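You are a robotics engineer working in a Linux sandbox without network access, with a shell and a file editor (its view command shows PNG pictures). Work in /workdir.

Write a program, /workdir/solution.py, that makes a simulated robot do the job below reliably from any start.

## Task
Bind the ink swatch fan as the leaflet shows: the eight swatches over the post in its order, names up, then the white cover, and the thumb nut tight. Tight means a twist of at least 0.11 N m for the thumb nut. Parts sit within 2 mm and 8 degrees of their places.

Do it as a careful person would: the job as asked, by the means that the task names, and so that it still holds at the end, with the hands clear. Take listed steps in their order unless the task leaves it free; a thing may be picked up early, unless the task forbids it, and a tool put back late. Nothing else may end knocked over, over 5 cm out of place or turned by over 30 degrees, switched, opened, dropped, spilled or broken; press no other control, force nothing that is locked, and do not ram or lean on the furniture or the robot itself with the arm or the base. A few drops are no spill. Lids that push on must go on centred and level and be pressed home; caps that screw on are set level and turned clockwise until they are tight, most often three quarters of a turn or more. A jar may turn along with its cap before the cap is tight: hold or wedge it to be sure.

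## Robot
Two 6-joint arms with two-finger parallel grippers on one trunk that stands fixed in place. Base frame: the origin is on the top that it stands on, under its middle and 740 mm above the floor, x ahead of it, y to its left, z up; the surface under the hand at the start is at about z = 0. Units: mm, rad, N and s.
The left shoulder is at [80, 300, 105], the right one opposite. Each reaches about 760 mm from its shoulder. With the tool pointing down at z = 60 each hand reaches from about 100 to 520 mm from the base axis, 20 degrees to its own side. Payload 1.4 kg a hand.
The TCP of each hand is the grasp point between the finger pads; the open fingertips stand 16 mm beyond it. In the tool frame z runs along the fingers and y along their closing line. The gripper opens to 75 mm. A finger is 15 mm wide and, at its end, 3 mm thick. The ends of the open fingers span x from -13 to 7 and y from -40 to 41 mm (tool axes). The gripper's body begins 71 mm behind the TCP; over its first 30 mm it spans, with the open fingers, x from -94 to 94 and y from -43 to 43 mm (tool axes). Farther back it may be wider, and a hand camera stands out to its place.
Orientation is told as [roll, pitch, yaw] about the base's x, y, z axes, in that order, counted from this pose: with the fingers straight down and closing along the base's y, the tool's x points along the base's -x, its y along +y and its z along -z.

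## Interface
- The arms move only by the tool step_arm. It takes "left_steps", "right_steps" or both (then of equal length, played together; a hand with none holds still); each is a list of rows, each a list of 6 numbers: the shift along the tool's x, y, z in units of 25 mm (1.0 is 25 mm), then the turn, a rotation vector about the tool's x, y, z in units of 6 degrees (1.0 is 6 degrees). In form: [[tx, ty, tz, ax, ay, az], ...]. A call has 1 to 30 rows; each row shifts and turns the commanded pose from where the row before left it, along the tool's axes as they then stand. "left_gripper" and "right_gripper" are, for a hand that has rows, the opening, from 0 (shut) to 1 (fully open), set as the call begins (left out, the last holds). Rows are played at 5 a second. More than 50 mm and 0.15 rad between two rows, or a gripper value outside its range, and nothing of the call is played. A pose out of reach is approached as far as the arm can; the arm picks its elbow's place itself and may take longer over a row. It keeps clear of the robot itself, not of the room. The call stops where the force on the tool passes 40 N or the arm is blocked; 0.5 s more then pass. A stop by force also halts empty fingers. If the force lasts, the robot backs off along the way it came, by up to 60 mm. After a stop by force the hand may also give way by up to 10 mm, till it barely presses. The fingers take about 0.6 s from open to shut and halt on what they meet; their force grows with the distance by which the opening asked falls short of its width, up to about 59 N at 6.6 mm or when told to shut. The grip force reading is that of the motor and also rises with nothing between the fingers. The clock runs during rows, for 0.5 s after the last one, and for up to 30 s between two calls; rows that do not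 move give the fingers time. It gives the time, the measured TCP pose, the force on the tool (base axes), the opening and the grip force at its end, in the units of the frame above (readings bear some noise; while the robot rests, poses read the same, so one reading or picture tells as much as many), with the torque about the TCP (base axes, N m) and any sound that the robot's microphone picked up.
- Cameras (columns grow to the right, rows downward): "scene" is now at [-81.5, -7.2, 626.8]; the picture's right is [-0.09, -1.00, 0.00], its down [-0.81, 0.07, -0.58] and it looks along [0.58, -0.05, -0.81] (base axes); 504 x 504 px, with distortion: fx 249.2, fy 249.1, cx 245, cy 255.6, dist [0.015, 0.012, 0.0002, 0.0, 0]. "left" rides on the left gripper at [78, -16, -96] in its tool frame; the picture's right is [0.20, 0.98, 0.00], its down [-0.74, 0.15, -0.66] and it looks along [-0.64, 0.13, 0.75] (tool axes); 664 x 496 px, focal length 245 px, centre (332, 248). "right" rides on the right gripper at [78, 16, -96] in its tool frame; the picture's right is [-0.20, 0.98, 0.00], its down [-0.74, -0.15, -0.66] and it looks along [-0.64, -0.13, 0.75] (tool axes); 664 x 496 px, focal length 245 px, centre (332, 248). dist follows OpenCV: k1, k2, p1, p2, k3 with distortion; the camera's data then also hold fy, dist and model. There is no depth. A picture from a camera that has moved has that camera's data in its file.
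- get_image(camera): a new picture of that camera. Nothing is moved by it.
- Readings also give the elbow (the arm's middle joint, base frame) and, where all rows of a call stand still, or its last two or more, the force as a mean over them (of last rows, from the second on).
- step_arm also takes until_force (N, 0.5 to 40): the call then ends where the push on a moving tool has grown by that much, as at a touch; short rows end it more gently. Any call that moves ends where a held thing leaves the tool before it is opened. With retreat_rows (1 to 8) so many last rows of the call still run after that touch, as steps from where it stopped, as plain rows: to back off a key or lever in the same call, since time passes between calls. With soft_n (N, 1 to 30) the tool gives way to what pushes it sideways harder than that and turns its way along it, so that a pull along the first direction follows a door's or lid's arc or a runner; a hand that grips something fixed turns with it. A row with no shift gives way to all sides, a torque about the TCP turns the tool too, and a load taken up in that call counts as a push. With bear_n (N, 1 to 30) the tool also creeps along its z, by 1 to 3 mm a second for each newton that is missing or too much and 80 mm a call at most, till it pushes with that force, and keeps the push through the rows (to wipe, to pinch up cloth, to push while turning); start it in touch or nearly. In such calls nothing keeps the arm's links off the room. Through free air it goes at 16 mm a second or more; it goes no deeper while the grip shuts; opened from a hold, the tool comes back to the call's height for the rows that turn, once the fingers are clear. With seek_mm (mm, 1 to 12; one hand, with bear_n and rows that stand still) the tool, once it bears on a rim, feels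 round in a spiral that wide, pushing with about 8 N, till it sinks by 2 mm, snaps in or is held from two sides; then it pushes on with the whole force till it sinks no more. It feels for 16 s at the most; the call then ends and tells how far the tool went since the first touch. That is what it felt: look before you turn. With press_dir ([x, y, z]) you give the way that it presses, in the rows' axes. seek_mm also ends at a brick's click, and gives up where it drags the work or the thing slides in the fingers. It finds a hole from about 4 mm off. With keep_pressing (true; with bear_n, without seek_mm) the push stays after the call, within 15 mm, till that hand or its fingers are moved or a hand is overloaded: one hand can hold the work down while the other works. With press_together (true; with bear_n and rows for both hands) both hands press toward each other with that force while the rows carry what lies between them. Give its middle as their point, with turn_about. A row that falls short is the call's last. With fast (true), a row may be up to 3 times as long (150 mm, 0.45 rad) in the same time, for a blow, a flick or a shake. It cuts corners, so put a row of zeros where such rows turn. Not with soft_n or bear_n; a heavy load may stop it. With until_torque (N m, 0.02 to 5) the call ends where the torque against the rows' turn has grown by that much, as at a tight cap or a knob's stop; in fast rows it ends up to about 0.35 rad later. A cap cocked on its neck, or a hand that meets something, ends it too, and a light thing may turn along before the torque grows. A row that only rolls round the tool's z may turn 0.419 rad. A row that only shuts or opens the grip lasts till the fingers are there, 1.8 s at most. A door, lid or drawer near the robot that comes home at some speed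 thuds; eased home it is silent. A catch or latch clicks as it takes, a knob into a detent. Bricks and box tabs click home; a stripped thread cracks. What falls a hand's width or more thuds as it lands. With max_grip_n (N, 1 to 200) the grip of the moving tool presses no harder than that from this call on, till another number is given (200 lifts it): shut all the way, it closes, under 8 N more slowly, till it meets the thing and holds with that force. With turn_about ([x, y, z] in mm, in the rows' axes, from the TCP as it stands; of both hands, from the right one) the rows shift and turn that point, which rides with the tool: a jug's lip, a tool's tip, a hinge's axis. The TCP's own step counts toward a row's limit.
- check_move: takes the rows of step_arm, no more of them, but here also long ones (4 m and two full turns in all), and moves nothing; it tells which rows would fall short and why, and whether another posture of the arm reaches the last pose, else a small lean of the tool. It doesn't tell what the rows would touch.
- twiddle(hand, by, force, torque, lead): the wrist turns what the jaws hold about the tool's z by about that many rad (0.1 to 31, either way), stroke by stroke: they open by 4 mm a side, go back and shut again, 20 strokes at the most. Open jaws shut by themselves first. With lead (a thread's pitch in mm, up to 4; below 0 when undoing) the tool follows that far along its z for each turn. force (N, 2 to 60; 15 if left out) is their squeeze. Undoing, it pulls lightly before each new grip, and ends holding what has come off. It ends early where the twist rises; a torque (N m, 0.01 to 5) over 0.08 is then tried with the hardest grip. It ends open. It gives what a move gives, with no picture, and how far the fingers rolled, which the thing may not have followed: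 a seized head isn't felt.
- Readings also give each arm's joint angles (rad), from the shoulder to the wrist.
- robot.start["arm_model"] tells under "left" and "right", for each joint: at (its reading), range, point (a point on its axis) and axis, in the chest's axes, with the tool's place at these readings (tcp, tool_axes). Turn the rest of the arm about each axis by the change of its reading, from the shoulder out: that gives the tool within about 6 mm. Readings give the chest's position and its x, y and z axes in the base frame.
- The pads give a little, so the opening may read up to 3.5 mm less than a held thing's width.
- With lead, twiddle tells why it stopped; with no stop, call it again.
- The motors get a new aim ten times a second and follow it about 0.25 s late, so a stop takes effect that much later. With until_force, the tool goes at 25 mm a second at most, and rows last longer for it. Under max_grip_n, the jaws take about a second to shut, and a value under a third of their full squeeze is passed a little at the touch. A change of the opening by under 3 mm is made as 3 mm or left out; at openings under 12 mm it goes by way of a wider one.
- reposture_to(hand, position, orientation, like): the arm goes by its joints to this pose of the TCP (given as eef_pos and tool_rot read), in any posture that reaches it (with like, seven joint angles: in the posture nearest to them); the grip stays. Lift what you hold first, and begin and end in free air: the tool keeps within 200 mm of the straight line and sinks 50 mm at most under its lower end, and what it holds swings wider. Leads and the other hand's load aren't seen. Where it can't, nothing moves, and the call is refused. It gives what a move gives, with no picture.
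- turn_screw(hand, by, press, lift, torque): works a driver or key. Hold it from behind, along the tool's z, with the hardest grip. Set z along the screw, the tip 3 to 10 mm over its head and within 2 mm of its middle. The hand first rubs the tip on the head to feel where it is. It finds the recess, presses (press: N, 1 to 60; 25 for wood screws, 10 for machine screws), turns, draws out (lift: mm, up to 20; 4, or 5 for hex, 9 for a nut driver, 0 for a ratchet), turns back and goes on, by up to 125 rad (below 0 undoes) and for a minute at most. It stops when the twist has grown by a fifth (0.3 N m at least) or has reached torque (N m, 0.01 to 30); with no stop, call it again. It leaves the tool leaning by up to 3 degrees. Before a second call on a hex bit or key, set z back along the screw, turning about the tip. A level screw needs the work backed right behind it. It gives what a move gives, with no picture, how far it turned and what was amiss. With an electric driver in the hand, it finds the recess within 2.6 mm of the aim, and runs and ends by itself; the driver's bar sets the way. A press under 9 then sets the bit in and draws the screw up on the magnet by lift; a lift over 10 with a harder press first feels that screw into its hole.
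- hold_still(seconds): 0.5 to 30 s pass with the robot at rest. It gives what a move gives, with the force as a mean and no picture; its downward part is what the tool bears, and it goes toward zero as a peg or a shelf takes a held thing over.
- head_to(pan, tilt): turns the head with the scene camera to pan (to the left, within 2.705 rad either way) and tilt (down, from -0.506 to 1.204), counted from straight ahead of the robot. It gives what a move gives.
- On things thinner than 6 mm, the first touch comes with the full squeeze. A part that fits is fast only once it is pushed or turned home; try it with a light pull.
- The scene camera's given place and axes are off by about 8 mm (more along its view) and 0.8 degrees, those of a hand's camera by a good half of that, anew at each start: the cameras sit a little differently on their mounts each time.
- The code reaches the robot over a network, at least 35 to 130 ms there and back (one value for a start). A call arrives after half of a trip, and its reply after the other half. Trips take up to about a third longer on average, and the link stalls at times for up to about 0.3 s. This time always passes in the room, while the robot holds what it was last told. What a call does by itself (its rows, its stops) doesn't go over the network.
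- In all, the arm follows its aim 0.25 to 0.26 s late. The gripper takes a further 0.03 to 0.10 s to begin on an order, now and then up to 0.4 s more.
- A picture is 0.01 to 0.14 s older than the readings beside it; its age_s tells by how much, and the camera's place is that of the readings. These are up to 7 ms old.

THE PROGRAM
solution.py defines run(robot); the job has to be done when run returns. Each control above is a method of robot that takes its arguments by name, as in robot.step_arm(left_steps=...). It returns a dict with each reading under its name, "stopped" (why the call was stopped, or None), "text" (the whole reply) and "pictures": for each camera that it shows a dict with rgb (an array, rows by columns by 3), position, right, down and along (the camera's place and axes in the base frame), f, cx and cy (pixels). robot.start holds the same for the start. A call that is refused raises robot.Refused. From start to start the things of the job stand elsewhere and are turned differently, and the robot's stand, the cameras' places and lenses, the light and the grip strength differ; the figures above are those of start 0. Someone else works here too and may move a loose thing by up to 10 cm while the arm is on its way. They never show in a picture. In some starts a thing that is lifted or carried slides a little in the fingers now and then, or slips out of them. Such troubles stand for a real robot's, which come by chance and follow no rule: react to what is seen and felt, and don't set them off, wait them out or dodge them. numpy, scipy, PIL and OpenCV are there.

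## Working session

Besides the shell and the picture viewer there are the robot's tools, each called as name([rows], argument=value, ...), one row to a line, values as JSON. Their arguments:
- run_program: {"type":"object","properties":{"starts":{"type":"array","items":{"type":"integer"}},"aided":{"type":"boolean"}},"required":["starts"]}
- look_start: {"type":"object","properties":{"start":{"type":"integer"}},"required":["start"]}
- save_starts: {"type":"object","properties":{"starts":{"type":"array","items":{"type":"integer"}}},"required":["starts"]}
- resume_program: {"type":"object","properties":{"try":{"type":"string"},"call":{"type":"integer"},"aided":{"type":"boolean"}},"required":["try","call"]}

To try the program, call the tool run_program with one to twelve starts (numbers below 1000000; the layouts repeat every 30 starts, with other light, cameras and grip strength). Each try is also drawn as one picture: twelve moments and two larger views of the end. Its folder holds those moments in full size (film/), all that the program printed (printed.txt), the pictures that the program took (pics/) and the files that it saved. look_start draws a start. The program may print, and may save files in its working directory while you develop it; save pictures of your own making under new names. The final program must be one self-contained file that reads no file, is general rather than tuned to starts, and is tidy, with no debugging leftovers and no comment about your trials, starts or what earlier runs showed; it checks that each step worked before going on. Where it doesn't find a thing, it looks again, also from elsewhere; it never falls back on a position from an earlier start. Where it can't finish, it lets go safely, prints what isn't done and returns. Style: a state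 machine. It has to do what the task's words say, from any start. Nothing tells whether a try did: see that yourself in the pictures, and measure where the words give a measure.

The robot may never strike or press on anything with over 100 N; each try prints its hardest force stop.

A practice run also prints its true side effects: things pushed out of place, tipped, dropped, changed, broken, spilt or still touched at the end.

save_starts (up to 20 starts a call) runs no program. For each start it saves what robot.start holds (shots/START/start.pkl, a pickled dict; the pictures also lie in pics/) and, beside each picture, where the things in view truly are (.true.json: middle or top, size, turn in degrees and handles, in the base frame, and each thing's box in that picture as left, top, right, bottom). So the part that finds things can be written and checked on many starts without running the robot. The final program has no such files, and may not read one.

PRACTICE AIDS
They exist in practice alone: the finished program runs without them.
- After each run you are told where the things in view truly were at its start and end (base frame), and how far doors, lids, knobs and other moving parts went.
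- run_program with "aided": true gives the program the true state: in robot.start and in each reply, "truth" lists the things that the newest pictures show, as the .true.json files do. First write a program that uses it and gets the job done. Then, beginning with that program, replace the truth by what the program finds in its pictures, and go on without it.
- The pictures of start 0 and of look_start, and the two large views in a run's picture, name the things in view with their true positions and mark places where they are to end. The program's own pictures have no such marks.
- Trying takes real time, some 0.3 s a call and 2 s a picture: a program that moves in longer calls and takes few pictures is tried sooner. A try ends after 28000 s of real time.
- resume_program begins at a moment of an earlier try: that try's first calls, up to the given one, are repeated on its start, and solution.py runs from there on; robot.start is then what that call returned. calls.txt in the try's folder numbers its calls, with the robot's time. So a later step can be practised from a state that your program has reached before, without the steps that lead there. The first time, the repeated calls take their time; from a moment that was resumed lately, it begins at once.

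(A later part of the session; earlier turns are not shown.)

```bash
cd /workdir; cat src/a_geometry.py src/b_vision.py
```

```text
"""Bind the ink swatch fan: eight swatches over the post, the white cover, the thumb nut.

The scene camera maps the board. The hand cameras fit the outlines of the known parts, which
gives the places of the parts and teaches each arm how far its motor readings are off. The left
hand threads every part; a part that it cannot take the right way round is first laid out anew.
Units are mm, rad and N.
"""
import collections
import copy
import functools
import itertools

import cv2
import numpy as np
from scipy.ndimage import median_filter
from scipy.spatial.transform import Rotation

# The leaflet's order, from the back cover up.
ORDER = ("red", "orange", "yellow", "green", "blue", "purple", "brown", "grey", "cover")

# A plate's frame has its origin in the middle of its top face and its x towards the hole.
PLATE_LENGTH, PLATE_WIDTH, CORNER_RADIUS = 120.0, 38.0, 6.0
HOLE_AT, HOLE_RADIUS = 45.0, 3.4
BOARD_LENGTH, BOARD_WIDTH, BOARD_TOP = 620.0, 280.0, 10.0
REST_TOP = 19.2          # of the jig's corner blocks, and of the bars on which the plates wait
BACK_TOP = 19.5          # of the back cover in its jig
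BAR_SIZE = np.array([24.0, 8.0])
BARS = np.array([(x, side * y) for side, xs in ((1, (-125, 125, 195, 265)), (-1, (-195, -125, 125, 195, 265)))
                 for x in xs for y in (38.0, 98.0)])        # their middles, counted from the jig
POST_TOP, PIN_TOP = 48.0, 45.0
PIN_AT = (-35.0, 22.5)
NUT_RADIUS, NUT_HEIGHT, NUT_HEAD, NUT_COLLAR, NUT_BORE = 11.4, 13.0, 10.0, 8.0, 3.0
LEAFLET_GAP, LEAFLET_LEAN, LEAFLET_HEIGHT = 12.0, np.radians(26), 270.0

# Colours against the board's: log brightness, log red/green, log green/blue.
COLOURS = {
    "red": (-0.94, 1.31, -0.46), "orange": (-0.56, 0.52, 0.76), "yellow": (-0.6, 0.13, 1.58),
    "green": (-0.72, -0.89, 0.20), "blue": (-0.84, -0.48, -0.66), "purple": (-0.5, 0.46, -0.8),
    "brown": (-0.89, 0.31, 0.18), "grey": (-0.04, -0.06, -0.10), "cover": (0.22, -0.05, -0.09),
    "back": (-1.28, -0.03, -0.12), "nut": (-0.7, 0.18, 0.61), "blocks": (-0.12, 0.10, 0.22),
    "bars": (-0.12, 0.10, 0.22), "board": (0.0, 0.0, 0.0),
}
PALE = ("grey", "cover")
FACES = {**dict.fromkeys(ORDER, "name"), "cover": "title"}      # the print that belongs on top

# The gripper in the tool frame.
FULL_OPENING = 75.0
TIP = np.array([0.0, 0.0, 16.0])        # between the fingers' ends
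FINGER_RIM = np.array([(6.4, 43.4, 0), (6.9, 40.1, 16), (7, 37.5, 16), (-4.2, 37.5, 16),
                       (-13.5, 37.5, 6)])   # an open finger's outline, as its camera sees it
LEFT_CAMERA_AT = np.array([78.4, -16.3, -96.6])     # the right one is its mirror image
LEFT_CAMERA_AXES = np.array([(0.2029, 0.9792, 0), (-0.7383, 0.1531, -0.6569), (-0.6432, 0.1332, 0.754)]).T
TOOL_DOWN = np.diag([-1.0, 1.0, -1.0])
UP = np.array([0.0, 0.0, 1.0])


# ---------------------------------------------------------------- poses

def turn(rotvec):
    return Rotation.from_rotvec(rotvec).as_matrix()


def pose(position=(0, 0, 0), rotation=None):
    result = np.eye(4)
    result[:3, 3] = position
    if rotation is not None:
        result[:3, :3] = rotation
    return result


def flat_pose(x, y, z, yaw):
    return pose((x, y, z), turn(yaw * UP))


def inverse(frame):
    return pose(-frame[:3, :3].T @ frame[:3, 3], frame[:3, :3].T)


def carry(frame, points):
    """Points given in a frame, in that frame's parent."""
    return np.asarray(points, float) @ frame[:3, :3].T + frame[:3, 3]


def nudge(frame, twist):
    """The frame shifted by twist[:3] and turned about its origin by twist[3:]."""
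    return pose(frame[:3, 3] + twist[:3], turn(twist[3:]) @ frame[:3, :3])


def shifted(frame, shift):
    return pose(frame[:3, 3] + shift, frame[:3, :3])


def turned_about(point, rotvec):
    return pose(point, turn(rotvec)) @ pose(-point)


def twist_between(start, end):
    spin = Rotation.from_matrix(end[:3, :3] @ start[:3, :3].T).as_rotvec()
    return np.r_[end[:3, 3] - start[:3, 3], spin]


def yaw_of(frame):
    return np.arctan2(frame[1, 0], frame[0, 0])


def roll_of(frame):
    return np.arctan2(frame[2, 1], frame[2, 2])


def tilt_of(frame):
    return np.arccos(np.clip(frame[2, 2], -1, 1))


def wrap(angle):
    return (angle + np.pi) % (2 * np.pi) - np.pi


def square_up(matrix):
    u, _, vt = np.linalg.svd(matrix)
    return u @ vt


def spread(x, y, z, roll, pitch, yaw):
    """Covariance of a twist from standard deviations in mm and degrees."""
    return np.diag(np.r_[x, y, z, np.radians([roll, pitch, yaw])] ** 2)


def in_axes(frame, doubt):
    """A covariance given in a frame's axes, in the axes of that frame's parent."""
    spin = np.kron(np.eye(2), frame[:3, :3])
    return spin @ doubt @ spin.T


def grid(xs, ys, z):
    x, y = np.meshgrid(xs, ys, indexing="ij")
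    return np.stack([x, y, np.full(x.shape, float(z))], -1)


# ---------------------------------------------------------------- shapes

def line_edge(start, end, normal, step):
    count = int(np.hypot(*np.subtract(end, start)) / step) + 1
    return np.linspace(start, end, count), np.tile(normal, (count, 1))


def box_edges(length, width, corner, step):
    a, b = length / 2, width / 2
    return [edge for s in (1, -1) for edge in (
        line_edge((corner - a, s * b), (a - corner, s * b), (0, s), step),
        line_edge((s * a, corner - b), (s * a, b - corner), (s, 0), step * 0.7))]


def round_edge(centre_x, radius, outward, count):
    angles = np.arange(count) * 2 * np.pi / count
    normals = np.c_[np.cos(angles), np.sin(angles)]
    return normals * radius + (centre_x, 0), normals * outward


class Shape:
    """The edges of a thing as seen from above: its rim, with the side that drops below it, and inner ones."""

    def __init__(self, edges, side, size=None, inner=(), rim_depth=0.0):
        rim_count = sum(len(points) for points, _ in edges)
        self.points, self.normals = (
            np.pad(np.vstack([edge[i] for edge in (*edges, *inner)]).astype(float), ((0, 0), (0, 1)))
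            for i in (0, 1))
        self.points[:rim_count, 2] = -rim_depth
        self.rim = np.arange(len(self.points)) < rim_count
        self.ends = self.rim & (np.abs(self.normals[:, 0]) > 0.7)
        self.side, self.size = side, size
        self.middle = -(rim_depth + side / 2) * UP


def thickness(name):
    return 3.0 if name in ("cover", "back") else 2.0


def grip_width(name):
    return 2 * NUT_RADIUS if name == "nut" else PLATE_WIDTH


def plate_shape(name):
    hole = [] if name == "back" else [round_edge(HOLE_AT, HOLE_RADIUS, -1, 14)]
    return Shape(box_edges(PLATE_LENGTH, PLATE_WIDTH, CORNER_RADIUS + 0.5, 3.0), thickness(name),
                 (PLATE_LENGTH, PLATE_WIDTH, thickness(name)), hole)


def nut_shape(collar_up):
    inner = [round_edge(0, NUT_BORE, -1, 14)] + [round_edge(0, NUT_COLLAR, 1, 32)] * collar_up
    return Shape([round_edge(0, NUT_RADIUS, 1, 48)], NUT_HEAD, (2 * NUT_RADIUS, 2 * NUT_RADIUS, NUT_HEIGHT),
                 inner, (NUT_HEIGHT - NUT_HEAD) * collar_up)


def block_edges():
    """Outer edges of the jig's four L-shaped corner blocks."""
    return [edge for a in (1, -1) for b in (1, -1) for edge in (
        line_edge((a * 65.3, b * 6.5), (a * 65.3, b * 23), (a, 0), 1.2),
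        line_edge((a * 47.5, b * 24.3), (a * 64, b * 24.3), (0, b), 1.2),
        line_edge((a * 61.5, b * 5.0), (a * 64.2, b * 5.0), (0, -b), 1.2))]


SHAPES = {name: plate_shape(name) for name in ORDER + ("back",)}
SHAPES["blocks"] = Shape(block_edges(), 0.0)
SHAPES["bars"] = Shape([(points + middle, normals) for middle in BARS
                        for points, normals in box_edges(*BAR_SIZE, 1.5, 3.4)], 0.0)
SHAPES["board"] = Shape(box_edges(BOARD_LENGTH, BOARD_WIDTH, 3.0, 7.0), BOARD_TOP)
SHAPES["nut"], SHAPES["overturned nut"] = nut_shape(False), nut_shape(True)


class Thing:
    """A shape at a pose, with the covariance of that pose."""

    def __init__(self, name, frame, doubt, hole_clue=0.0, face_down=False):
        self.name, self.frame, self.doubt = name, frame, doubt
        self.hole_clue = hole_clue      # how clearly the hole has been seen at the +x end
        self.face_down = face_down

    @property
    def shape(self):
        return SHAPES["overturned nut" if self.name == "nut" and self.face_down else self.name]

    @property
    def position(self):
        return self.frame[:3, 3]

    @property
    def middle(self):
        return carry(self.frame, self.shape.middle)

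    @property
    def hole_known(self):
        return self.name == "nut" or self.hole_clue > 0.3

    @property
    def known(self):
        """Whether a hand camera has seen it where it lies, and which end has the hole."""
        return self.hole_known and self.doubt is not ROUGHLY

    @property
    def leans(self):
        return self.doubt is LEANING

    def at(self, frame, doubt=None):
        """A copy at another pose."""
        return Thing(self.name, frame, self.doubt if doubt is None else doubt, self.hole_clue, self.face_down)

    def resembles(self, other):
        """Whether it lies about as the other does."""
        return (self.leans == other.leans and self.face_down == other.face_down
                and np.abs(self.corners() - other.corners()).max() < 10)

    def corners(self):
        length, width, height = self.shape.size
        return carry(self.frame, [(x * length / 2, y * width / 2, z)
                                  for x in (-1, 1) for y in (-1, 1) for z in (0, -height)])

    def covers(self, points, margin):
        """Which points lie over or under the thing, or within the margin of it."""
        local = carry(inverse(self.frame), points)
        half = np.array(self.shape.size[:2]) / 2 + margin
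        return (np.abs(local[..., :2]) < half).all(-1)

    def hides(self, eye, points, margin):
        """Which points the thing hides from the eye."""
        length, width, height = self.shape.size
        low = np.array([-length / 2 - margin, -width / 2 - margin, -height])
        high = np.array([length / 2 + margin, width / 2 + margin, 0.0])
        local = inverse(self.frame)
        origin = carry(local, eye)
        rays = carry(local, points) - origin + 1e-9
        a, b = (low - origin) / rays, (high - origin) / rays
        enter, leave = np.minimum(a, b).max(-1), np.maximum(a, b).min(-1)
        return (enter < leave) & (enter < 1 - 1e-3) & (leave > 0)


def lying(shift, yaw):
    """Doubt about a thing that lies flat at a known height."""
    return spread(shift, shift, 0.05, 0.03, 0.03, yaw)


def floating(shift, angle):
    return spread(shift, shift, shift, angle, angle, angle)


FIXED = lying(0.02, 0.01)
CLOSELY = spread(0.8, 0.8, 0.2, 0.1, 0.1, 0.6)      # a part seen to lie level
ASKEW = floating(2, 2)                              # one seen to lie otherwise
ABOUT = spread(2, 2, 1, 0.5, 0.5, 1.5)              # one that the scene camera has seen on its bars
ROUGHLY = spread(6, 6, 6, 2, 2, 4)                  # a part that no hand camera has seen where it lies
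LEANING = floating(2, 20)       # an upright stand-in for a leaning nut, with its x along the lean
HALF_TURN = flat_pose(0, 0, 0, np.pi)

# ---------------------------------------------------------------- pictures

PALM_ROW = 330      # below this row a hand camera sees its own gripper


def colour_features(rgb, board):
    logs = np.log((rgb + 12.0) / (board + 12.0))
    return np.stack([logs.mean(-1), logs[..., 0] - logs[..., 1], logs[..., 1] - logs[..., 2]], -1)


def mismatch(features, name):
    """How far colour features are from a part's, in light or in shade: a squared distance."""
    brightness, *hue = COLOURS[name]
    hue_spread = 0.2 if name == "back" else 0.05 + 0.2 * np.hypot(*hue)
    light_spread = 0.6 if name == "nut" else 0.35
    return (((features[..., 0] - brightness) / light_spread) ** 2
            + ((features[..., 1:] - hue) ** 2).sum(-1) / hue_spread ** 2)


def likeness(features, name):
    return np.exp(-0.5 * mismatch(features, name)).astype(np.float32)


def lit_colour(colours):
    brightness = colours.sum(1)
    return np.median(colours[brightness >= np.percentile(brightness, 30)], 0)


def camera_frame(picture):
    axes = np.c_[picture["right"], picture["down"], picture["along"]]
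    return pose(picture["position"], square_up(axes))


class View:
    """A picture with its camera, which rides at `mount` on the pose `carrier`."""

    def __init__(self, picture, carrier=None, mount=None):
        self.rgb = picture["rgb"].astype(np.float32)
        self.focal = np.array([picture["f"], picture.get("fy", picture["f"])])
        self.centre = np.array([picture["cx"], picture["cy"]]) - 0.5
        self.distortion = picture.get("dist")
        self.carrier = camera_frame(picture) if carrier is None else carrier
        self.mount = np.eye(4) if mount is None else mount
        self.clear = np.ones(self.rgb.shape[:2], np.float32)
        self.seen = set()       # what has been recognised in it
        self.board_colour = np.percentile(self.rgb[:len(self.rgb) // 2], 70, axis=(0, 1))

    @property
    def camera(self):
        return self.carrier @ self.mount

    @property
    def eye(self):
        return self.camera[:3, 3]

    def pixels(self, local):
        """Pixels of points in the camera's frame; those behind it land far outside."""
        depth = local[..., 2:]
        xy = np.where(depth > 5, local[..., :2] / np.maximum(depth, 5), 9.0)
        if self.distortion is not None:
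            k1, k2, p1, p2, k3 = self.distortion
            x, y = xy[..., :1], xy[..., 1:]
            r2 = x * x + y * y
            xy = xy * (1 + k1 * r2 + k2 * r2 ** 2 + k3 * r2 ** 3) + np.concatenate(
                [2 * p1 * x * y + p2 * (r2 + 2 * x * x), p1 * (r2 + 2 * y * y) + 2 * p2 * x * y], -1)
        return xy * self.focal + self.centre

    def project(self, points):
        return self.pixels(carry(inverse(self.camera), points))

    def project_nudged(self, points, twists):
        """Pixels of the points for each of many twists of the carrier."""
        pivot = self.carrier[:3, 3]
        return self.project((points - pivot - twists[:, None, :3]) @ turn(twists[:, 3:]) + pivot)

    def sample(self, pixels, image=None):
        image = self.rgb if image is None else image
        flat = np.clip(pixels, -1e4, 1e4).astype(np.float32).reshape(-1, pixels.shape[-2], 2)
        values = cv2.remap(image, flat[..., 0], flat[..., 1], cv2.INTER_LINEAR, borderValue=0)
        return values.reshape(pixels.shape[:-1] + image.shape[2:])

    def sees(self, points):
        return self.sample(self.project(points), self.clear) > 0.99

    def features(self, points):
        return colour_features(self.sample(self.project(points)), self.board_colour)

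    def mask_gripper(self, opening):
        hulls = [[(x, s * (opening / 2 + y), z) for z, xs, ys in (
            (16, (-4, 7), (0, 3)), (-62, (-70, 12), (0, 23))) for x in xs for y in ys]
            for s in (1, -1)]
        for hull in hulls:
            pixels = self.pixels(carry(inverse(self.mount), hull))
< truncated lines 386-420 >
...s, int)
        self.hits, self.count = len(hits), len(in_view)
        self.shows_bore = (~shape.rim[hits]).sum() >= 10
        # The ends count on their own, as only they or the hole fix an outline lengthwise.
        lengthwise = 0.1 + shape.ends[hits].sum() / max(shape.ends[in_view].sum(), 10)
        self.agreement = min(self.hits / max(self.count, 40), max(lengthwise, 0.7 * self.shows_bore))


def hidden(view, points, owner, occluders, margin):
    """Which points of a thing are hidden by other things."""
    result = np.zeros(points.shape[:-1], bool)
    for other in occluders:
        if other.name != owner.name and other.shape.size:
            result |= other.hides(view.eye, points, margin)
    return result


def find_edges(view, thing, reach, occluders):
    """Look along the normals of a thing's outline for the edges in the picture.

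    Returns the outline's indices, the pixels found, the normals in the picture, which of them
    were in view and which showed an edge.
    """
    shape, frame = thing.shape, thing.frame
    points, normals = carry(frame, shape.points), shape.normals @ frame[:3, :3].T
    index = np.flatnonzero(view.sees(points) & view.sees(points + 2 * normals)
                           & ~hidden(view, points, thing, occluders, 1.5)
                           & (shape.rim | thing.hole_known))
    if not len(index):
        return index, np.zeros((0, 2)), np.zeros((0, 2)), np.zeros(0, bool)
    points, normals = points[index], normals[index]
    top = view.project(points)
    along = view.project(points + 0.2 * np.cross(frame[:3, 2], normals)) - top
    along /= np.linalg.norm(along, axis=1, keepdims=True) + 1e-9
    across = along[:, ::-1] * (1, -1)
    across *= np.sign(((view.project(points + 0.2 * normals) - top) * across).sum(1))[:, None]
    side = ((view.project(points - shape.side * frame[:3, 2]) - top) * across).sum(1)
    side = np.where(shape.rim[index], np.maximum(side, 0), 0)
    steps = np.arange(-reach - 1.5, reach + 1.6, 0.5)

    def profile(offset):
        line = top[:, None] + (steps + offset[:, None])[..., None] * across[:, None]
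        return sum(view.sample(line + k * along[:, None]) for k in (-0.8, 0, 0.8)) / 3

    def slope(colours):
        return np.sqrt(np.linalg.norm(colours[:, 4:-1] - colours[:, 1:-4], axis=2))

    upper = profile(np.zeros(len(top)))
    strength = (slope(upper) + slope(profile(side))) / 2
    offsets = (steps[4:-1] + steps[1:-4]) / 2
    inside = likeness(colour_features(upper[:, :-5], view.board_colour), thing.name)
    inside = cv2.dilate(inside, np.array([[1, 1, 1, 0, 0]], np.uint8))
    score = strength * (0.4 + inside) * np.exp(-0.25 * (offsets / reach) ** 2)
    rows, best = np.arange(len(top)), np.clip(score.argmax(1), 1, len(offsets) - 2)
    for _ in range(2):
        climb = np.stack([strength[rows, best + k] for k in (-1, 0, 1)]).argmax(0) - 1
        best = np.clip(best + climb, 1, len(offsets) - 2)
    a, b, c = (strength[rows, best + k] for k in (-1, 0, 1))
    offset = offsets[best] + 0.5 * np.clip(0.5 * (a - c) / np.minimum(a - 2 * b + c, -1e-6), -1, 1)
    found = (b > 2.6) & (b >= a) & (b >= c)
    return index, top + offset[:, None] * across, across, found


def edge_terms(view, thing, edges):
    """Residuals in pixels, the outline's points, and each residual's slope by its point."""
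    index, pixels, across, found = edges
    points = carry(thing.frame, thing.shape.points[index[found]])
    local = carry(inverse(view.camera), points)
    normal = across[found]
    residuals = ((view.pixels(local) - pixels[found]) * normal).sum(1)
    slope = np.c_[normal, -(normal * local[:, :2]).sum(1) / local[:, 2]]
    return residuals, points, slope * (view.focal[0] / local[:, 2:]) @ view.camera[:3, :3].T


def fit_outlines(view, doubt, things, reach, occluders=(), expected=None):
    """Move the camera and the things, each within its doubt, till the outlines match.

    The camera's doubt is about the carrier pose `expected`, or else about its present one.
    Returns its remaining doubt and, by name, each thing's Match.
    """
    size = 6 * (len(things) + 1)
    prior = np.zeros((size, size))
    for k, covariance in enumerate([doubt] + [thing.doubt for thing in things]):
        prior[6 * k:6 * k + 6, 6 * k:6 * k + 6] = np.linalg.inv(covariance)
    origins = [view.carrier if expected is None else expected] + [thing.frame for thing in things]
    state = np.r_[twist_between(origins[0], view.carrier), np.zeros(size - 6)]
    for span in [r for r in (12, 8, 5, 3) if r <= reach] + [2, 1.5]:
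        edges = [find_edges(view, thing, span, occluders) for thing in things]
        for scale in (span / 2, span / 3, span / 4):
            normal, gradient, matches = prior.copy(), prior @ state, {}
            for k, (thing, found) in enumerate(zip(things, edges), 1):
                residuals, points, slope = edge_terms(view, thing, found)
                jacobian = np.c_[-slope, -np.cross(points - view.carrier[:3, 3], slope),
                                 slope, np.cross(points - thing.position, slope)]
                weights = 2.0 / (1 + (residuals / scale) ** 2) ** 1.5
                columns = np.r_[0:6, 6 * k:6 * k + 6]
                normal[np.ix_(columns, columns)] += jacobian.T @ (jacobian * weights[:, None])
                gradient[columns] += jacobian.T @ (weights * residuals)
                matches[thing.name] = Match(thing.shape, found[0], found[0][found[3]][np.abs(residuals) < 0.7])
            state -= np.linalg.solve(normal, gradient)
            view.carrier = nudge(origins[0], state[:6])
            for k, thing in enumerate(things, 1):
                thing.frame = nudge(origins[k], state[6 * k:6 * k + 6])
    return np.linalg.inv(normal)[:6, :6], matches


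def random_search(score, doubt, blurs):
    """The twist with the best score within a doubt, sought in ever sharper pictures."""
    random = np.random.default_rng(0)
    mean, covariance, stiffness = np.zeros(6), 1.5 * doubt, np.linalg.inv(doubt)
    for blur in blurs:
        twists = mean + random.standard_normal((700, 6)) @ np.linalg.cholesky(covariance).T
        scores = score(twists, blur) - 0.3 * ((twists @ stiffness) * twists).sum(1)
        elite = twists[np.argsort(-scores)[:35]]
        mean, covariance = elite.mean(0), 1.5 * np.cov(elite.T) + 0.0002 * doubt
    return mean


def match_colours(view, things, doubt, move_camera, occluders=()):
    """Move the camera, or else the one thing, so that outlines enclose their colours."""
    features = colour_features(view.rgb, view.board_colour)
    probes = []
    for thing in things:
        rim = np.flatnonzero(thing.shape.rim)[::3]
        points, normals = thing.shape.points[rim], thing.shape.normals[rim]
        points = carry(thing.frame, np.r_[points - 3 * normals, points + 4 * normals])
        weights = np.repeat([1.0, -0.8], len(rim)) * ~hidden(view, points, thing, occluders, 2)
        probes.append((points, weights, likeness(features, thing.name) * view.clear))

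    def pixels(points, twists):
        if move_camera:
            return view.project_nudged(points, twists)
        pivot = things[0].position
        return view.project((points - pivot) @ turn(-twists[:, 3:]) + pivot + twists[:, None, :3])

    def score(twists, blur):
        return sum(view.sample(pixels(points, twists), cv2.GaussianBlur(image, (0, 0), blur)) @ weights
                   for points, weights, image in probes)

    twist = random_search(score, doubt, (7, 5, 4, 3, 2, 1.5, 1))
    if move_camera:
        view.carrier = nudge(view.carrier, twist)
    else:
        things[0].frame = nudge(things[0].frame, twist)


def rate_poses(view, part, frames):
    """For many poses of a part, how well its outline encloses its colour and lies on edges."""
    rim = np.flatnonzero(part.shape.rim)[::3]
    features = cv2.GaussianBlur(colour_features(view.rgb, view.board_colour), (0, 0), 1.5)

    def probe(outwards):
        points = part.shape.points[rim] + outwards * part.shape.normals[rim]
        pixels = view.project(points @ frames[:, :3, :3].transpose(0, 2, 1) + frames[:, None, :3, 3])
        found, clear = view.sample(pixels, features), view.sample(pixels, view.clear)
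        return found, clear, clear * likeness(found, part.name)

    (inner, _, inside), (outer, clear, outside) = probe(-5), probe(5)
    contrast = clear * np.minimum(np.linalg.norm(inner - outer, axis=2) / 0.2, 1)
    return (inside * (1 + contrast) - 0.8 * outside).mean(1)


def measure_mount(picture, mount):
    """A hand camera's twist about the fingertips from its nominal mount, with the hand wide open."""
    view = View(picture, pose(TIP), pose(-TIP) @ mount)
    points, normals = [], []
    for side in (1, -1):
        rim = FINGER_RIM * (1, side, 1)
        for start, end in zip(rim, rim[1:]):
            count = int(np.linalg.norm(end - start) / 0.7)
            points.append(start + (np.arange(count)[:, None] + 0.5) / count * (end - start))
            normal = side * (view.project(end) - view.project(start))[::-1] * (-1, 1)
            normals.append(np.tile(normal / np.linalg.norm(normal), (count, 1)))
    points, normals = np.vstack(points), np.vstack(normals)
    brightness = view.rgb.max(2)
    finger_level = np.percentile(brightness[255:300, 190:470], 25)

    def score(twists, blur):
        pixels, step = view.project_nudged(points, twists), max(blur, 1.0)
        soft = cv2.GaussianBlur(view.rgb, (0, 0), blur)
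        inner, outer = (view.sample(pixels + s * step * normals, soft) for s in (-1, 1))
        level = view.sample(pixels - (step + 1) * normals, brightness) / finger_level
        contrast = np.sqrt(np.linalg.norm(outer - inner, axis=2)) * (outer.max(2) > inner.max(2))
        return (contrast / (1 + (level / 2.5) ** 4)).sum(1) / 3

    return random_search(score, floating(5, 0.4), (4, 3, 2.5, 2, 1.5, 1, 0.7, 0.5, 0.5))


def visible(view, points, thing, occluders):
    return view.sees(points) & ~hidden(view, points, thing, occluders, 1)


def colour_share(view, thing, occluders=()):
    """The share of a thing's top face whose colour fits the thing better than it fits others."""
    rim = thing.shape.rim
    points = carry(thing.frame, thing.shape.points[rim] - 4 * thing.shape.normals[rim])
    features = view.features(points)[visible(view, points, thing, occluders)]
    if len(features) < 12:
        return 0.0
    alike = PALE + ("board",) if thing.name in PALE else (thing.name,)
    rivals = [mismatch(features, name) for name in ORDER + ("board",) if name not in alike]
    return (np.min([mismatch(features, name) for name in alike], 0) < np.min(rivals, 0)).mean()


def brass_patch(view, middle):
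    """The middle of a nut-sized yellow patch near a point, as far from the eye as that; or None."""
    sight = (middle - view.eye) / np.linalg.norm(middle - view.eye)
    across = np.cross(sight, UP) / np.linalg.norm(sight[:2])
    square = grid(*[np.arange(-18.0, 19)] * 2, 0)[..., :2]
    disc = square[np.linalg.norm(square, axis=2) < 18] @ np.array([across, np.cross(sight, across)])
    for _ in range(5):
        points = middle + disc
        yellowness = view.features(points)[:, 2] * view.sees(points)
        ground, peak = np.percentile(yellowness, (50, 90))
        patch = points[yellowness >= (ground + peak) / 2]
        middle = patch.mean(0)
    log('brass', round(peak - ground, 2), len(patch), middle)
    return middle if peak - ground > 0.25 and 180 < len(patch) < 480 else None


def face_of(view, plate, occluders=()):
    """What a plate shows: a "name" along its middle, a "title" beside that, or it is "blank".

    None if the picture doesn't tell.
    """
    across = np.arange(-16, 17.0)
    points = carry(plate.frame, grid(np.arange(-24, 25.0), across, 0))
    seen = visible(view, points.reshape(-1, 3), plate, occluders).reshape(points.shape[:2])
    brightness = np.log(view.sample(view.project(points)).sum(2) + 36)
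    ink = np.abs(brightness - median_filter(brightness, (1, 29), mode="nearest"))

    def lettering(line):
        in_view = seen[:, np.abs(across - line) <= 10].all(1)
        strokes = ink[in_view][:, np.abs(across - line) <= 3].max(1)
        return np.percentile(strokes, 60) if in_view.mean() > 0.4 else np.nan

    middle, beside = lettering(0), np.fmax(lettering(9), lettering(-9))
    if middle > 0.18:
        return "name"
    if beside > 0.17 and plate.name in PALE:
        return "title"
    return "blank" if middle < 0.11 and beside < 0.11 else None


def hole_evidence(view, plate, occluders):
    """Above 0 if the plate's +x end shows a clean hole or its other end shows none."""
    rings = np.pad([round_edge(0, radius, 1, 24)[0] for radius in (1.7, 5.5, 8)], ((0, 0), (0, 0), (0, 1)))
    shifts = np.arange(-12, 13, 1.5)
    faintness = 4.0 if plate.name == "grey" else 1.0    # the board hardly shows through that one's hole

    def evidence(x):
        points = carry(plate.frame, rings.reshape(-1, 3) + np.outer(x + shifts, (1, 0, 0))[:, None])
        seen = visible(view, points, plate, occluders).all(1)
        features = view.features(points)
        contrast = np.linalg.norm(features - np.median(features[:, 24:], 1, keepdims=True), axis=2)
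        clean = np.percentile(contrast[:, :24], 25, 1) - 1.5 * np.percentile(contrast[:, 24:], 90, 1)
        best = faintness * clean[seen].max(initial=0)
        return best if best > 0.15 else -0.2 * seen.all() / faintness

    return evidence(HOLE_AT) - evidence(-HOLE_AT)


# ---------------------------------------------------------------- searching a plane

CELL = 2.0


def search_plane(view, name, points, taken=()):
    """The best place for a part on a level grid of points: (score from 0 to 1, pose).

    The places of the things taken count only where the part's colour lies on top of them.
    """
    features = view.features(points)
    image = likeness(features, name) * view.sees(points)
    for thing in taken:
        image *= ~thing.covers(points, 2) | (mismatch(features, thing.name) > mismatch(features, name) + 6)
    span = np.arange(-72, 73, CELL)
    u, v = np.meshgrid(span, span, indexing="ij")
    best = (-1.0, None)
    for yaw in [0.0] if name == "nut" else np.radians(np.arange(0, 180, 5)):
        if name == "nut":
            outside = np.hypot(u, v) - NUT_RADIUS
        else:
            along, across = u * np.cos(yaw) + v * np.sin(yaw), v * np.cos(yaw) - u * np.sin(yaw)
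            outside = np.maximum(np.abs(along) - PLATE_LENGTH / 2, np.abs(across) - PLATE_WIDTH / 2)
        inner, ring = (outside < -1) & (outside > -10), (outside > 3) & (outside < 10)
        kernel = (inner / inner.sum() - ring / ring.sum()).astype(np.float32)
        scores = cv2.filter2D(image, -1, kernel, borderType=cv2.BORDER_REPLICATE)
        i, j = np.unravel_index(scores.argmax(), scores.shape)
        if scores[i, j] > best[0]:
            best = float(scores[i, j]), flat_pose(*points[i, j], yaw)
    return best
```

```bash
cd /workdir; cat src/a_geometry.py src/b_vision.py | sed -n 384,422p; cat src/d_table.py
```

```text
        for hull in hulls:
            pixels = self.pixels(carry(inverse(self.mount), hull))
            cv2.fillConvexPoly(self.clear, cv2.convexHull(pixels.round().astype(np.int32)), 0.0)
        self.clear[PALM_ROW:] = 0
        self.clear = cv2.erode(self.clear, np.ones((7, 7), np.uint8))

    def with_fingers(self):
        """A copy in which only the gripper's body is masked."""
        other = copy.copy(self)
        other.clear = np.ones_like(self.clear)
        other.clear[PALM_ROW:] = 0
        return other

    def balance(self, board, things):
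        """Take the board's colour from where it lies bare."""
        points = carry(board.frame, grid(np.arange(-296, 297, 8.0), np.arange(-128, 129, 8.0), 0))
        points = points.reshape(-1, 3)
        bare = self.sees(points)
        for thing in things:
            if thing.shape.size:
                bare &= ~thing.covers(points, 10) & ~thing.hides(self.eye, points, 6)
        if bare.sum() > 20:
            colours = self.sample(self.project(points[bare]))
            self.board_colour = lit_colour(colours)
            unclipped = colours[colours.max(1) < 250]
            if self.board_colour.max() >= 250 and len(unclipped) > 20:
                hue = lit_colour(unclipped)
                self.board_colour = hue * (self.board_colour / hue).max()


# ---------------------------------------------------------------- fitting outlines

class Match:
    """How well an outline fits a picture, from its points that are in view and that lie on an edge."""

    def __init__(self, shape, in_view=(), hits=()):
        in_view, hits = np.array(in_view, int), np.array(hits, int)
        self.hits, self.count = len(hits), len(in_view)
        self.shows_bore = (~shape.rim[hits]).sum() >= 10


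# ---------------------------------------------------------------- what is on the table

PARTS = ORDER + ("nut",)
SURPRISE = floating(6, 1.5)                 # how far off a pose may be if its picture doesn't fit
ON_POST = spread(0.25, 0.25, 1, 0.2, 0.2, 0.1)
CLOSE_RANGE = 280.0
IN_HAND = spread(1.5, 0.3, 1.2, 0.5, 2, 0.5)    # a part between the pads, in the tool's axes
SLIPPED = spread(8, 0.5, 10, 8, 12, 1)
TILTED = spread(4, 4, 4, 10, 5, 4)              # a plate that rests on something, in its own axes
FOOTPRINT = grid(np.linspace(-0.48, 0.48, 13), np.linspace(-0.46, 0.46, 5), 0).reshape(-1, 3)
SLOPES = grid(0.7 * np.arange(-2, 3), 1.4 * np.arange(-2, 3), 0).reshape(-1, 3)


def pinched(held):
    """A held part's pose in the tool frame, centred between the pads and a plate squared to them."""
    frame = held.frame
    if held.name != "nut":
        side = frame[:3, 1] * np.sign(frame[1, 1])
        frame = nudge(frame, np.r_[0, 0, 0, np.cross(side, (0, 1, 0))])
    return shifted(frame, (0, -frame[1, 3], 0))


def looks_right(view, part, match, occluders=()):
    return match.agreement >= 0.6 and colour_share(view, part, occluders) > 0.5


def is_the_other(view, part, things):
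    """Whether a pale plate that was known before has now been fitted to the other pale one."""
    if part.name not in PALE or not part.hole_known:
        return False
    other, = set(PALE) - {part.name}
    face = face_of(view, part, things)
    return face == FACES[other] or face != FACES[part.name] and any(
        thing.name == other and np.linalg.norm(thing.position - part.position) < 6 for thing in things)


def refit(view, part, guesses, occluders):
    """Fit a part from several guesses at its pose and doubt: the best copy and its match, or None."""
    fits = []
    for frame, doubt in guesses:
        trial = part.at(frame, doubt)
        match_colours(view, [trial], doubt, False, occluders)
        match = fit_outlines(view, FIXED, [trial], 5, occluders)[1][part.name]
        if looks_right(view, trial, match, occluders) and not is_the_other(view, trial, occluders):
            fits.append((trial, match))
            if match.agreement > 0.85 and match.count > 0.6 * len(part.shape.points):
                break
    return max(fits, key=lambda fit: fit[1].hits, default=None)


class Sighting:
    """A fit of a hand camera's pose, and of the landmarks in its view, to a picture."""

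    def __init__(self, view, tool, doubt, surprise, table, occluders):
        view.carrier, self.surprise = tool, surprise
        self.things = [thing.at(thing.frame) for thing in table.landmarks()
                       if view.sees(carry(thing.frame, thing.shape.points)).sum() > 10]
        landmarks = [thing for thing in self.things if thing.doubt is not ROUGHLY and not thing.leans]
        if surprise.any():
            match_colours(view, [thing for thing in landmarks if thing.doubt is not FIXED],
                          doubt + surprise, True, occluders)
        self.remaining, self.matches = fit_outlines(view, doubt + surprise, landmarks, 8, occluders, tool)
        self.carrier = view.carrier
        self.total = hits, count = np.sum([(0, 0)] + [(match.hits, match.count) for match in self.matches.values()], 0)
        self.share = hits / max(count, 80) - 0.03 * surprise.any()


class Table:
    """The board with its jig, the parts that lie loose and those that are bound."""

    def __init__(self, jig):
        self.place_jig(jig)
        self.loose, self.bound = {}, []
        self.nut = None         # once it is on the post
        self.scores = {}        # of the finds that await a closer look
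        self.rejected = []      # finds that a closer look didn't bear out
        self.last_places = {}   # where each part was last seen or let go of

    def place_jig(self, jig):
        self.jig = flat_pose(*jig[:2, 3], BACK_TOP, yaw_of(jig))
        self.board = Thing("board", shifted(self.jig, (BOARD_TOP - BACK_TOP) * UP), lying(0.3, 0.05))
        self.fixtures = [Thing(name, shifted(self.jig, (REST_TOP - BACK_TOP) * UP), FIXED)
                         for name in ("blocks", "bars")]
        self.back = Thing("back", self.jig, lying(0.2, 0.1))
        self.post = carry(self.jig, (HOLE_AT, 0, POST_TOP - BACK_TOP))

    @property
    def top(self):
        """The uppermost plate in the jig."""
        return self.bound[-1] if self.bound else self.back

    def solids(self):
        return [self.back, *self.bound, *self.loose.values()] + [self.nut] * bool(self.nut)

    def landmarks(self):
        return [self.board, *self.fixtures, self.top, *self.loose.values()] + [self.nut] * bool(self.nut)

    def behind_board(self, points):
        """How far points lie beyond the board's far edge, where the leaflet stands."""
        return (points - self.jig[:3, 3]) @ self.jig[:3, 1] * np.sign(self.jig[0, 1]) - BOARD_WIDTH / 2

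    def heights(self, points, without=None):
        """The height of whatever stands at each point, with some room around it."""
        local = carry(inverse(self.jig), points)[..., :2]
        along, across = np.abs(local).T
        layers = [BOARD_TOP * ((along < BOARD_LENGTH / 2 + 2) & (across < BOARD_WIDTH / 2 + 2)),
                  REST_TOP * (np.abs(local[:, None] - BARS) < BAR_SIZE / 2 + 2).all(2).any(1),
                  REST_TOP * ((np.abs(along - 55) < 12) & (across < 26)),
                  self.top.position[2] * ((along < 62) & (across < 21)),
                  POST_TOP * (np.hypot(local[:, 0] - HOLE_AT, across) < 7),
                  PIN_TOP * (np.hypot(local[:, 0] - PIN_AT[0], across - PIN_AT[1]) < 7),
                  np.clip((self.behind_board(points) - LEAFLET_GAP) / np.tan(LEAFLET_LEAN), 0, LEAFLET_HEIGHT)]
        layers += [thing.position[2] * thing.covers(points, 3)
                   for thing in self.loose.values() if thing.name != without]
        return np.max(layers, 0)

    def resting(self, name, places, yaw):
        """The poses in which a part comes to rest when it is let down at places, turned by a yaw."""
        size, spin = SHAPES[name].size, turn(yaw * UP)
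        foot = FOOTPRINT * size * (0.1 if name == "nut" else 1)
        floor = self.heights((places[:, None] + foot @ spin.T).reshape(-1, 3), name).reshape(len(places), 1, -1)
        slopes = np.zeros((len(places), 1, 3))
        for step in (0.3, 0.1, 0.03):
            trials = slopes + step * SLOPES
            middles = (floor - trials @ foot.T).max(2) + 2 * (trials ** 2).sum(2)
            slopes = np.take_along_axis(trials, middles.argmin(1)[:, None, None], 1)
        tops = (floor - slopes @ foot.T).max((1, 2)) + size[2]
        tilts = turn(np.cross(np.arctan(slopes[:, 0]), UP))
        return np.array([pose((*place[:2], top), spin @ tilt) for place, top, tilt in zip(places, tops, tilts)])

    def settle(self, part):
        """Level a part that lies level on the table, the board, its bars or the stack; tells whether it does."""
        floors = np.r_[0, BOARD_TOP, REST_TOP, self.heights(part.position[None], part.name)] + part.shape.size[2]
        floor = floors[np.abs(floors - part.position[2]).argmin()]
        lean, gap = (10, 4) if part.name == "nut" else (2.5, 1.5)
        level = tilt_of(part.frame) < np.radians(lean) and abs(floor - part.position[2]) < gap
        if level:
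            part.frame = flat_pose(*part.position[:2], floor, yaw_of(part.frame))
        return level

    def find_missing(self, view):
        """Search a picture for the parts that aren't bound and whose places aren't known."""
        for name in sorted(PARTS[len(self.bound):], key=lambda name: name in PALE):
            if name in self.loose and self.loose[name].doubt is not ROUGHLY:
                continue
            middle, reach = self.jig[:2, 3] - (48, 0), (222, 430)
            if name in self.last_places:
                middle, reach = self.last_places[name], (170, 170)
            height = (BOARD_TOP if name == "nut" else REST_TOP) + SHAPES[name].size[2]
            points = grid(*(np.arange(at - span, at + span, CELL) for at, span in zip(middle, reach)), height)
            taken = ([thing for thing in self.solids() if thing.name != name]
                     + [thing for thing in self.rejected if thing.name == name])
            score, frame = search_plane(view, name, points, taken)
            log("find", name, round(score, 2), frame[:2, 3])
            if score > self.scores.get(name, 0.3):
                self.scores[name] = score
                self.loose[name] = Thing(name, frame, ROUGHLY)

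    def guesses(self, view, part):
        """The likeliest poses, with their doubts, at which a part may have come to rest near its place."""
        places = part.position + grid(*[np.arange(-70, 71, 10.0)] * 2, 0).reshape(-1, 3)
        turns = np.radians([0] if part.name == "nut" else np.arange(-45, 46, 7.5))
        frames = np.vstack([self.resting(part.name, places, yaw_of(part.frame) + by) for by in turns])
        scores = rate_poses(view, part, frames)
        ends = frames[:, None, :3, 3] + np.array([[-50], [50]]) * frames[:, None, :3, 0]
        for _ in range(4):
            best = scores.argmax()
            scores[(np.linalg.norm(ends - ends[best], axis=2) < 15).all(1)] = -np.inf
            if tilt_of(frames[best]) < 0.01:
                yield frames[best], lying(5, 4)
            if part.name != "nut":
                yield frames[best], in_axes(frames[best], TILTED)

    def let_go(self, part):
        """Note that a part has left the fingers at a pose, and so lies about under that."""
        frame, = self.resting(part.name, part.position[None], yaw_of(part.frame))
        self.loose[part.name] = Thing(part.name, frame, ROUGHLY, min(part.hole_clue, 0.4), part.face_down)
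        self.last_places[part.name] = part.position

    def doubt(self, name):
        if name in self.loose:
            self.loose[name].doubt = ROUGHLY

    def reject(self, name):
        self.scores.pop(name, None)
        if name in self.loose:
            self.rejected.append(self.loose.pop(name))

    def swap_pale(self):
        """The grey swatch and the cover have been taken for each other."""
        places = [self.loose.pop(name, None) for name in PALE]
        for name, place in zip(PALE[::-1], places):
            self.last_places.pop(name, None)
            if place and name in PARTS[len(self.bound):]:
                self.loose[name] = Thing(name, place.frame, ROUGHLY)
                self.scores[name] = 1.0

    def scene_view(self, picture):
        """A later scene picture, lined up on the board."""
        view = View(picture)
        view.balance(self.board, self.solids())
        fit_outlines(view, floating(8, 0.8), [self.board.at(self.board.frame)], 8, self.solids())
        return view

    def accept(self, view, seat):
        """Count a part as bound if a picture shows it at its place."""
        is_nut = seat.name == "nut"
        seen = seat.at(shifted(seat.frame, 5 * is_nut * UP), ON_POST if is_nut else lying(1, 1))
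        _, matches = fit_outlines(view, FIXED, [seen], 5)
        shift, turned = np.split(twist_between(seat.frame, seen.frame), 2)
        log("accept", matches[seat.name].hits, matches[seat.name].count, colour_share(view, seen), is_nut or face_of(view, seen), shift, np.degrees(turned))
        match = matches[seat.name]
        if not (match.hits > 0.5 * max(match.count, 50) and colour_share(view, seen) > (0.5 if is_nut else 0.85)
                and np.linalg.norm(shift[:2]) < 2.5 and abs(turned[2]) < np.radians(4)):
            return False
        if is_nut:
            self.loose.pop("nut", None)
            self.nut = seen
            return True
        if face_of(view, seen) != FACES[seat.name]:
            return False
        # A plate that is perched on the post or a pin leaves the outline of the one under it in view.
        rival = refit(view, seat, self.guesses(view, seat), ())
        log("rival", rival and (rival[1].hits, round(np.abs(rival[0].corners() - seen.corners()).max(), 1)))
        if rival and rival[1].hits > match.hits + 10 and np.abs(rival[0].corners() - seen.corners()).max() > 9:
            return False
        seat.frame = flat_pose(*seen.position[:2], seat.position[2], yaw_of(seen.frame))
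        self.loose.pop(seat.name, None)
        self.bound.append(seat)
        return True

    def observe(self, arm):
        """Take a hand picture and fit to it the load, the arm's error and the things in view."""
        view = arm.view()
        doubt = arm.error.advance(arm.joints)
        view.carrier = arm.tool
        view.balance(self.board, self.solids() + arm.loads)
        if arm.held:
            self.fit_load(arm, view)
        occluders = self.solids() + arm.loads
        fits = []
        for surprise in (0 * SURPRISE, SURPRISE):
            fits.append(Sighting(view, arm.tool, doubt, surprise, self, occluders))
            if fits[-1].share > 0.9:
                break
        best = max(fits, key=lambda fit: fit.share)
        view.carrier = best.carrier
        view.debug = dict(total=best.total, matches=best.matches, innovation=twist_between(arm.tool, view.carrier), tries=len(fits), things=best.things, joints=arm.joints, twist=twist_between(arm.read_pose, view.carrier), remaining=best.remaining, doubt=doubt, holes={})
        if best.share < 0.5:
            return view
        view.seen.add("table")
        arm.error.learn(twist_between(arm.read_pose, view.carrier), doubt, best.surprise, best.remaining)
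        for thing in best.things:
            match = best.matches.get(thing.name, Match(thing.shape))
            if self.nut and thing.name == "nut" and looks_right(view, thing, match):
                self.nut.frame = flat_pose(*self.post[:2], thing.position[2], 0)
                view.seen.add("nut")
            elif thing.name in self.loose and np.linalg.norm(thing.position - view.eye) < CLOSE_RANGE:
                self.update(view, thing, match, occluders)
        if "mixed up" in view.seen:
            self.swap_pale()
        return view

    def update(self, view, part, match, occluders):
        """Take in what a picture shows at a loose part's place."""
        stored, fit = self.loose[part.name], (part, match)
        if not looks_right(view, part, match, occluders) or is_the_other(view, part, occluders):
            in_view = find_edges(view, stored, 1, () if stored.doubt is ROUGHLY else occluders)[0]
            if len(in_view) < 0.5 * stored.shape.rim.sum() or stored.shape.ends[in_view].sum() < 10:
                return
            fit = refit(view, stored, self.guesses(view, stored), occluders)
            log("refit", stored.name, fit and (fit[1].hits, fit[1].count, tw(twist_between(stored.frame, fit[0].frame))))
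        self.scores.pop(stored.name, None)
        part = self.read_nut(view, stored, fit, occluders) if stored.name == "nut" else fit and fit[0]
        if not part:
            return self.doubt(stored.name)
        if part.name != "nut":
            part.doubt = CLOSELY if self.settle(part) else ASKEW
            self.read_face(view, part, occluders)
        self.loose[part.name] = part
        view.seen.add(part.name)
        if part.hole_known:
            self.last_places[part.name] = part.position

    def read_nut(self, view, stored, fit, occluders):
        """The nut whichever way up it lies, or a stand-in if it doesn't lie level; None if it isn't there."""
        if not (fit and fit[1].agreement > 0.9):
            # Seen aslant, the nut's rims lie close together: try it a little nearer and farther, too.
            frame, _ = next(self.guesses(view, stored), (stored.frame, None))
            away = (frame[:3, 3] - view.eye) * (1, 1, 0)
            guesses = [(shifted(frame, by * away / np.linalg.norm(away)), lying(2, 1)) for by in (0, 3, -3, 6, -6, 9)]
            fits = [fit] + [refit(view, Thing("nut", frame, ROUGHLY, face_down=face_down), guesses, occluders)
                            for face_down in (False, True)]
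            fit = max(filter(None, fits), key=lambda fit: fit[1].hits - 12 * fit[0].face_down, default=None)
            log("nut face", fit and (fit[0].face_down, fit[1].hits))
        if fit and self.settle(fit[0]):
            return fit[0].at(fit[0].frame, CLOSELY)
        middle = brass_patch(view, stored.middle) if len(self.bound) == len(ORDER) else None
        if middle is None:
            return None
        ring = np.pad(round_edge(0, NUT_RADIUS + 3, 1, 36)[0], ((0, 0), (0, 1)))
        for _ in range(2):
            heights = self.heights(middle + ring, "nut")
            if not stored.leans:
                sight = middle - view.eye
                middle = view.eye + sight * (heights.min() + NUT_RADIUS - view.eye[2]) / sight[2]
        slope = (heights - heights.mean()) @ ring
        # With nothing to lean on, it stands on its rim and has to be turned.
        on_rim = not (slope.any() or np.ptp(self.heights(middle + 1.5 * ring, "nut")))
        nut = Thing("nut", flat_pose(*middle, np.arctan2(slope[1], slope[0])), LEANING, face_down=on_rim)
        return nut.at(shifted(nut.frame, -nut.shape.middle))

    @staticmethod
    def read_face(view, plate, occluders):
        """See which face a plate shows, and weigh up which end has the hole."""
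        face = face_of(view, plate, occluders)
        view.debug["holes"][plate.name] = (face, round(float(hole_evidence(view, plate, occluders)), 2))
        its_own = face in ("blank", FACES[plate.name])
        if its_own:
            plate.face_down = face == "blank"
        if its_own or plate.hole_known:
            clue = plate.hole_clue + hole_evidence(view, plate, occluders)
            plate.hole_clue = min(abs(clue), 1.0)
            if clue < 0:
                plate.frame = plate.frame @ HALF_TURN
        elif face and plate.name in PALE:
            view.seen.add("mixed up")

    @staticmethod
    def fit_load(arm, view):
        """Fit the held part, which may have slid or tipped between the pads."""
        close, tool = view.with_fingers(), view.carrier
        if arm.held.leans:
            if brass_patch(close, carry(tool, arm.held.middle)) is not None:
                view.seen.add("load")
            return

        def fit(frame, doubt, reach):
            load = arm.held.at(frame, doubt)
            return load, fit_outlines(close, FIXED, [load], reach)[1][load.name]

        for slipped in (False, True):
            guess = arm.held.at(tool @ (arm.held.frame if slipped else pinched(arm.held)))
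            doubt = in_axes(tool, IN_HAND)
            if slipped:
                slip = in_axes(tool if guess.name == "nut" else guess.frame, SLIPPED)
                match_colours(close, [guess], slip, False)
                doubt = doubt + slip / 9
            load, match = fit(guess.frame, doubt, 5)
            if not match.shows_bore:
                # A plate's end has an upper and a lower edge; the hole tells which one was matched.
                for other in [fit(load.frame @ pose((along, 0, 0)), doubt, 2) for along in (-2.5, 2.5)]:
                    if other[1].shows_bore and other[1].hits > match.hits - 4:
                        load, match = other
            view.load_match = match.hits, match.count, bool(match.shows_bore), round(float(colour_share(close, load)), 2)
            if looks_right(close, load, match):
                arm.held.frame = inverse(close.carrier) @ load.frame
                view.seen.add("load")
                return


def survey(picture):
    """Map the table from a scene picture; None if the jig isn't in it."""
    view = View(picture)
    ahead = grid(np.arange(260.0, 380.0, 8), np.arange(-100.0, 100.0, 8), BOARD_TOP).reshape(-1, 3)
    view.board_colour = lit_colour(view.sample(view.project(ahead)))
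    score, frame = search_plane(view, "back", grid(np.arange(140, 500, CELL), np.arange(-260, 260, CELL), BACK_TOP))
    if score < 0.3:
        return None
    back = Thing("back", frame, lying(3, 3))
    fit_outlines(view, FIXED, [back], 2)
    table = Table(back.frame)
    view.balance(table.board, [back])
    table.find_missing(view)
    for part in table.loose.values():
        part.doubt = lying(3, 3)
        fit_outlines(view, FIXED, [part], 3, table.solids())
    board = table.board.at(table.board.frame, lying(4, 2))
    parts = [thing.at(thing.frame, lying(5, 3)) for thing in table.loose.values()]
    things = [board, back, *parts]
    _, matches = fit_outlines(view, spread(0.02, 0.02, 12, 0.6, 0.6, 0.01), things, 5, things)
    table.place_jig(board.frame)
    for part in parts:
        part.doubt = ABOUT if part.name != "nut" and matches[part.name].agreement > 0.7 else ROUGHLY
        table.loose[part.name] = part
    return table
```

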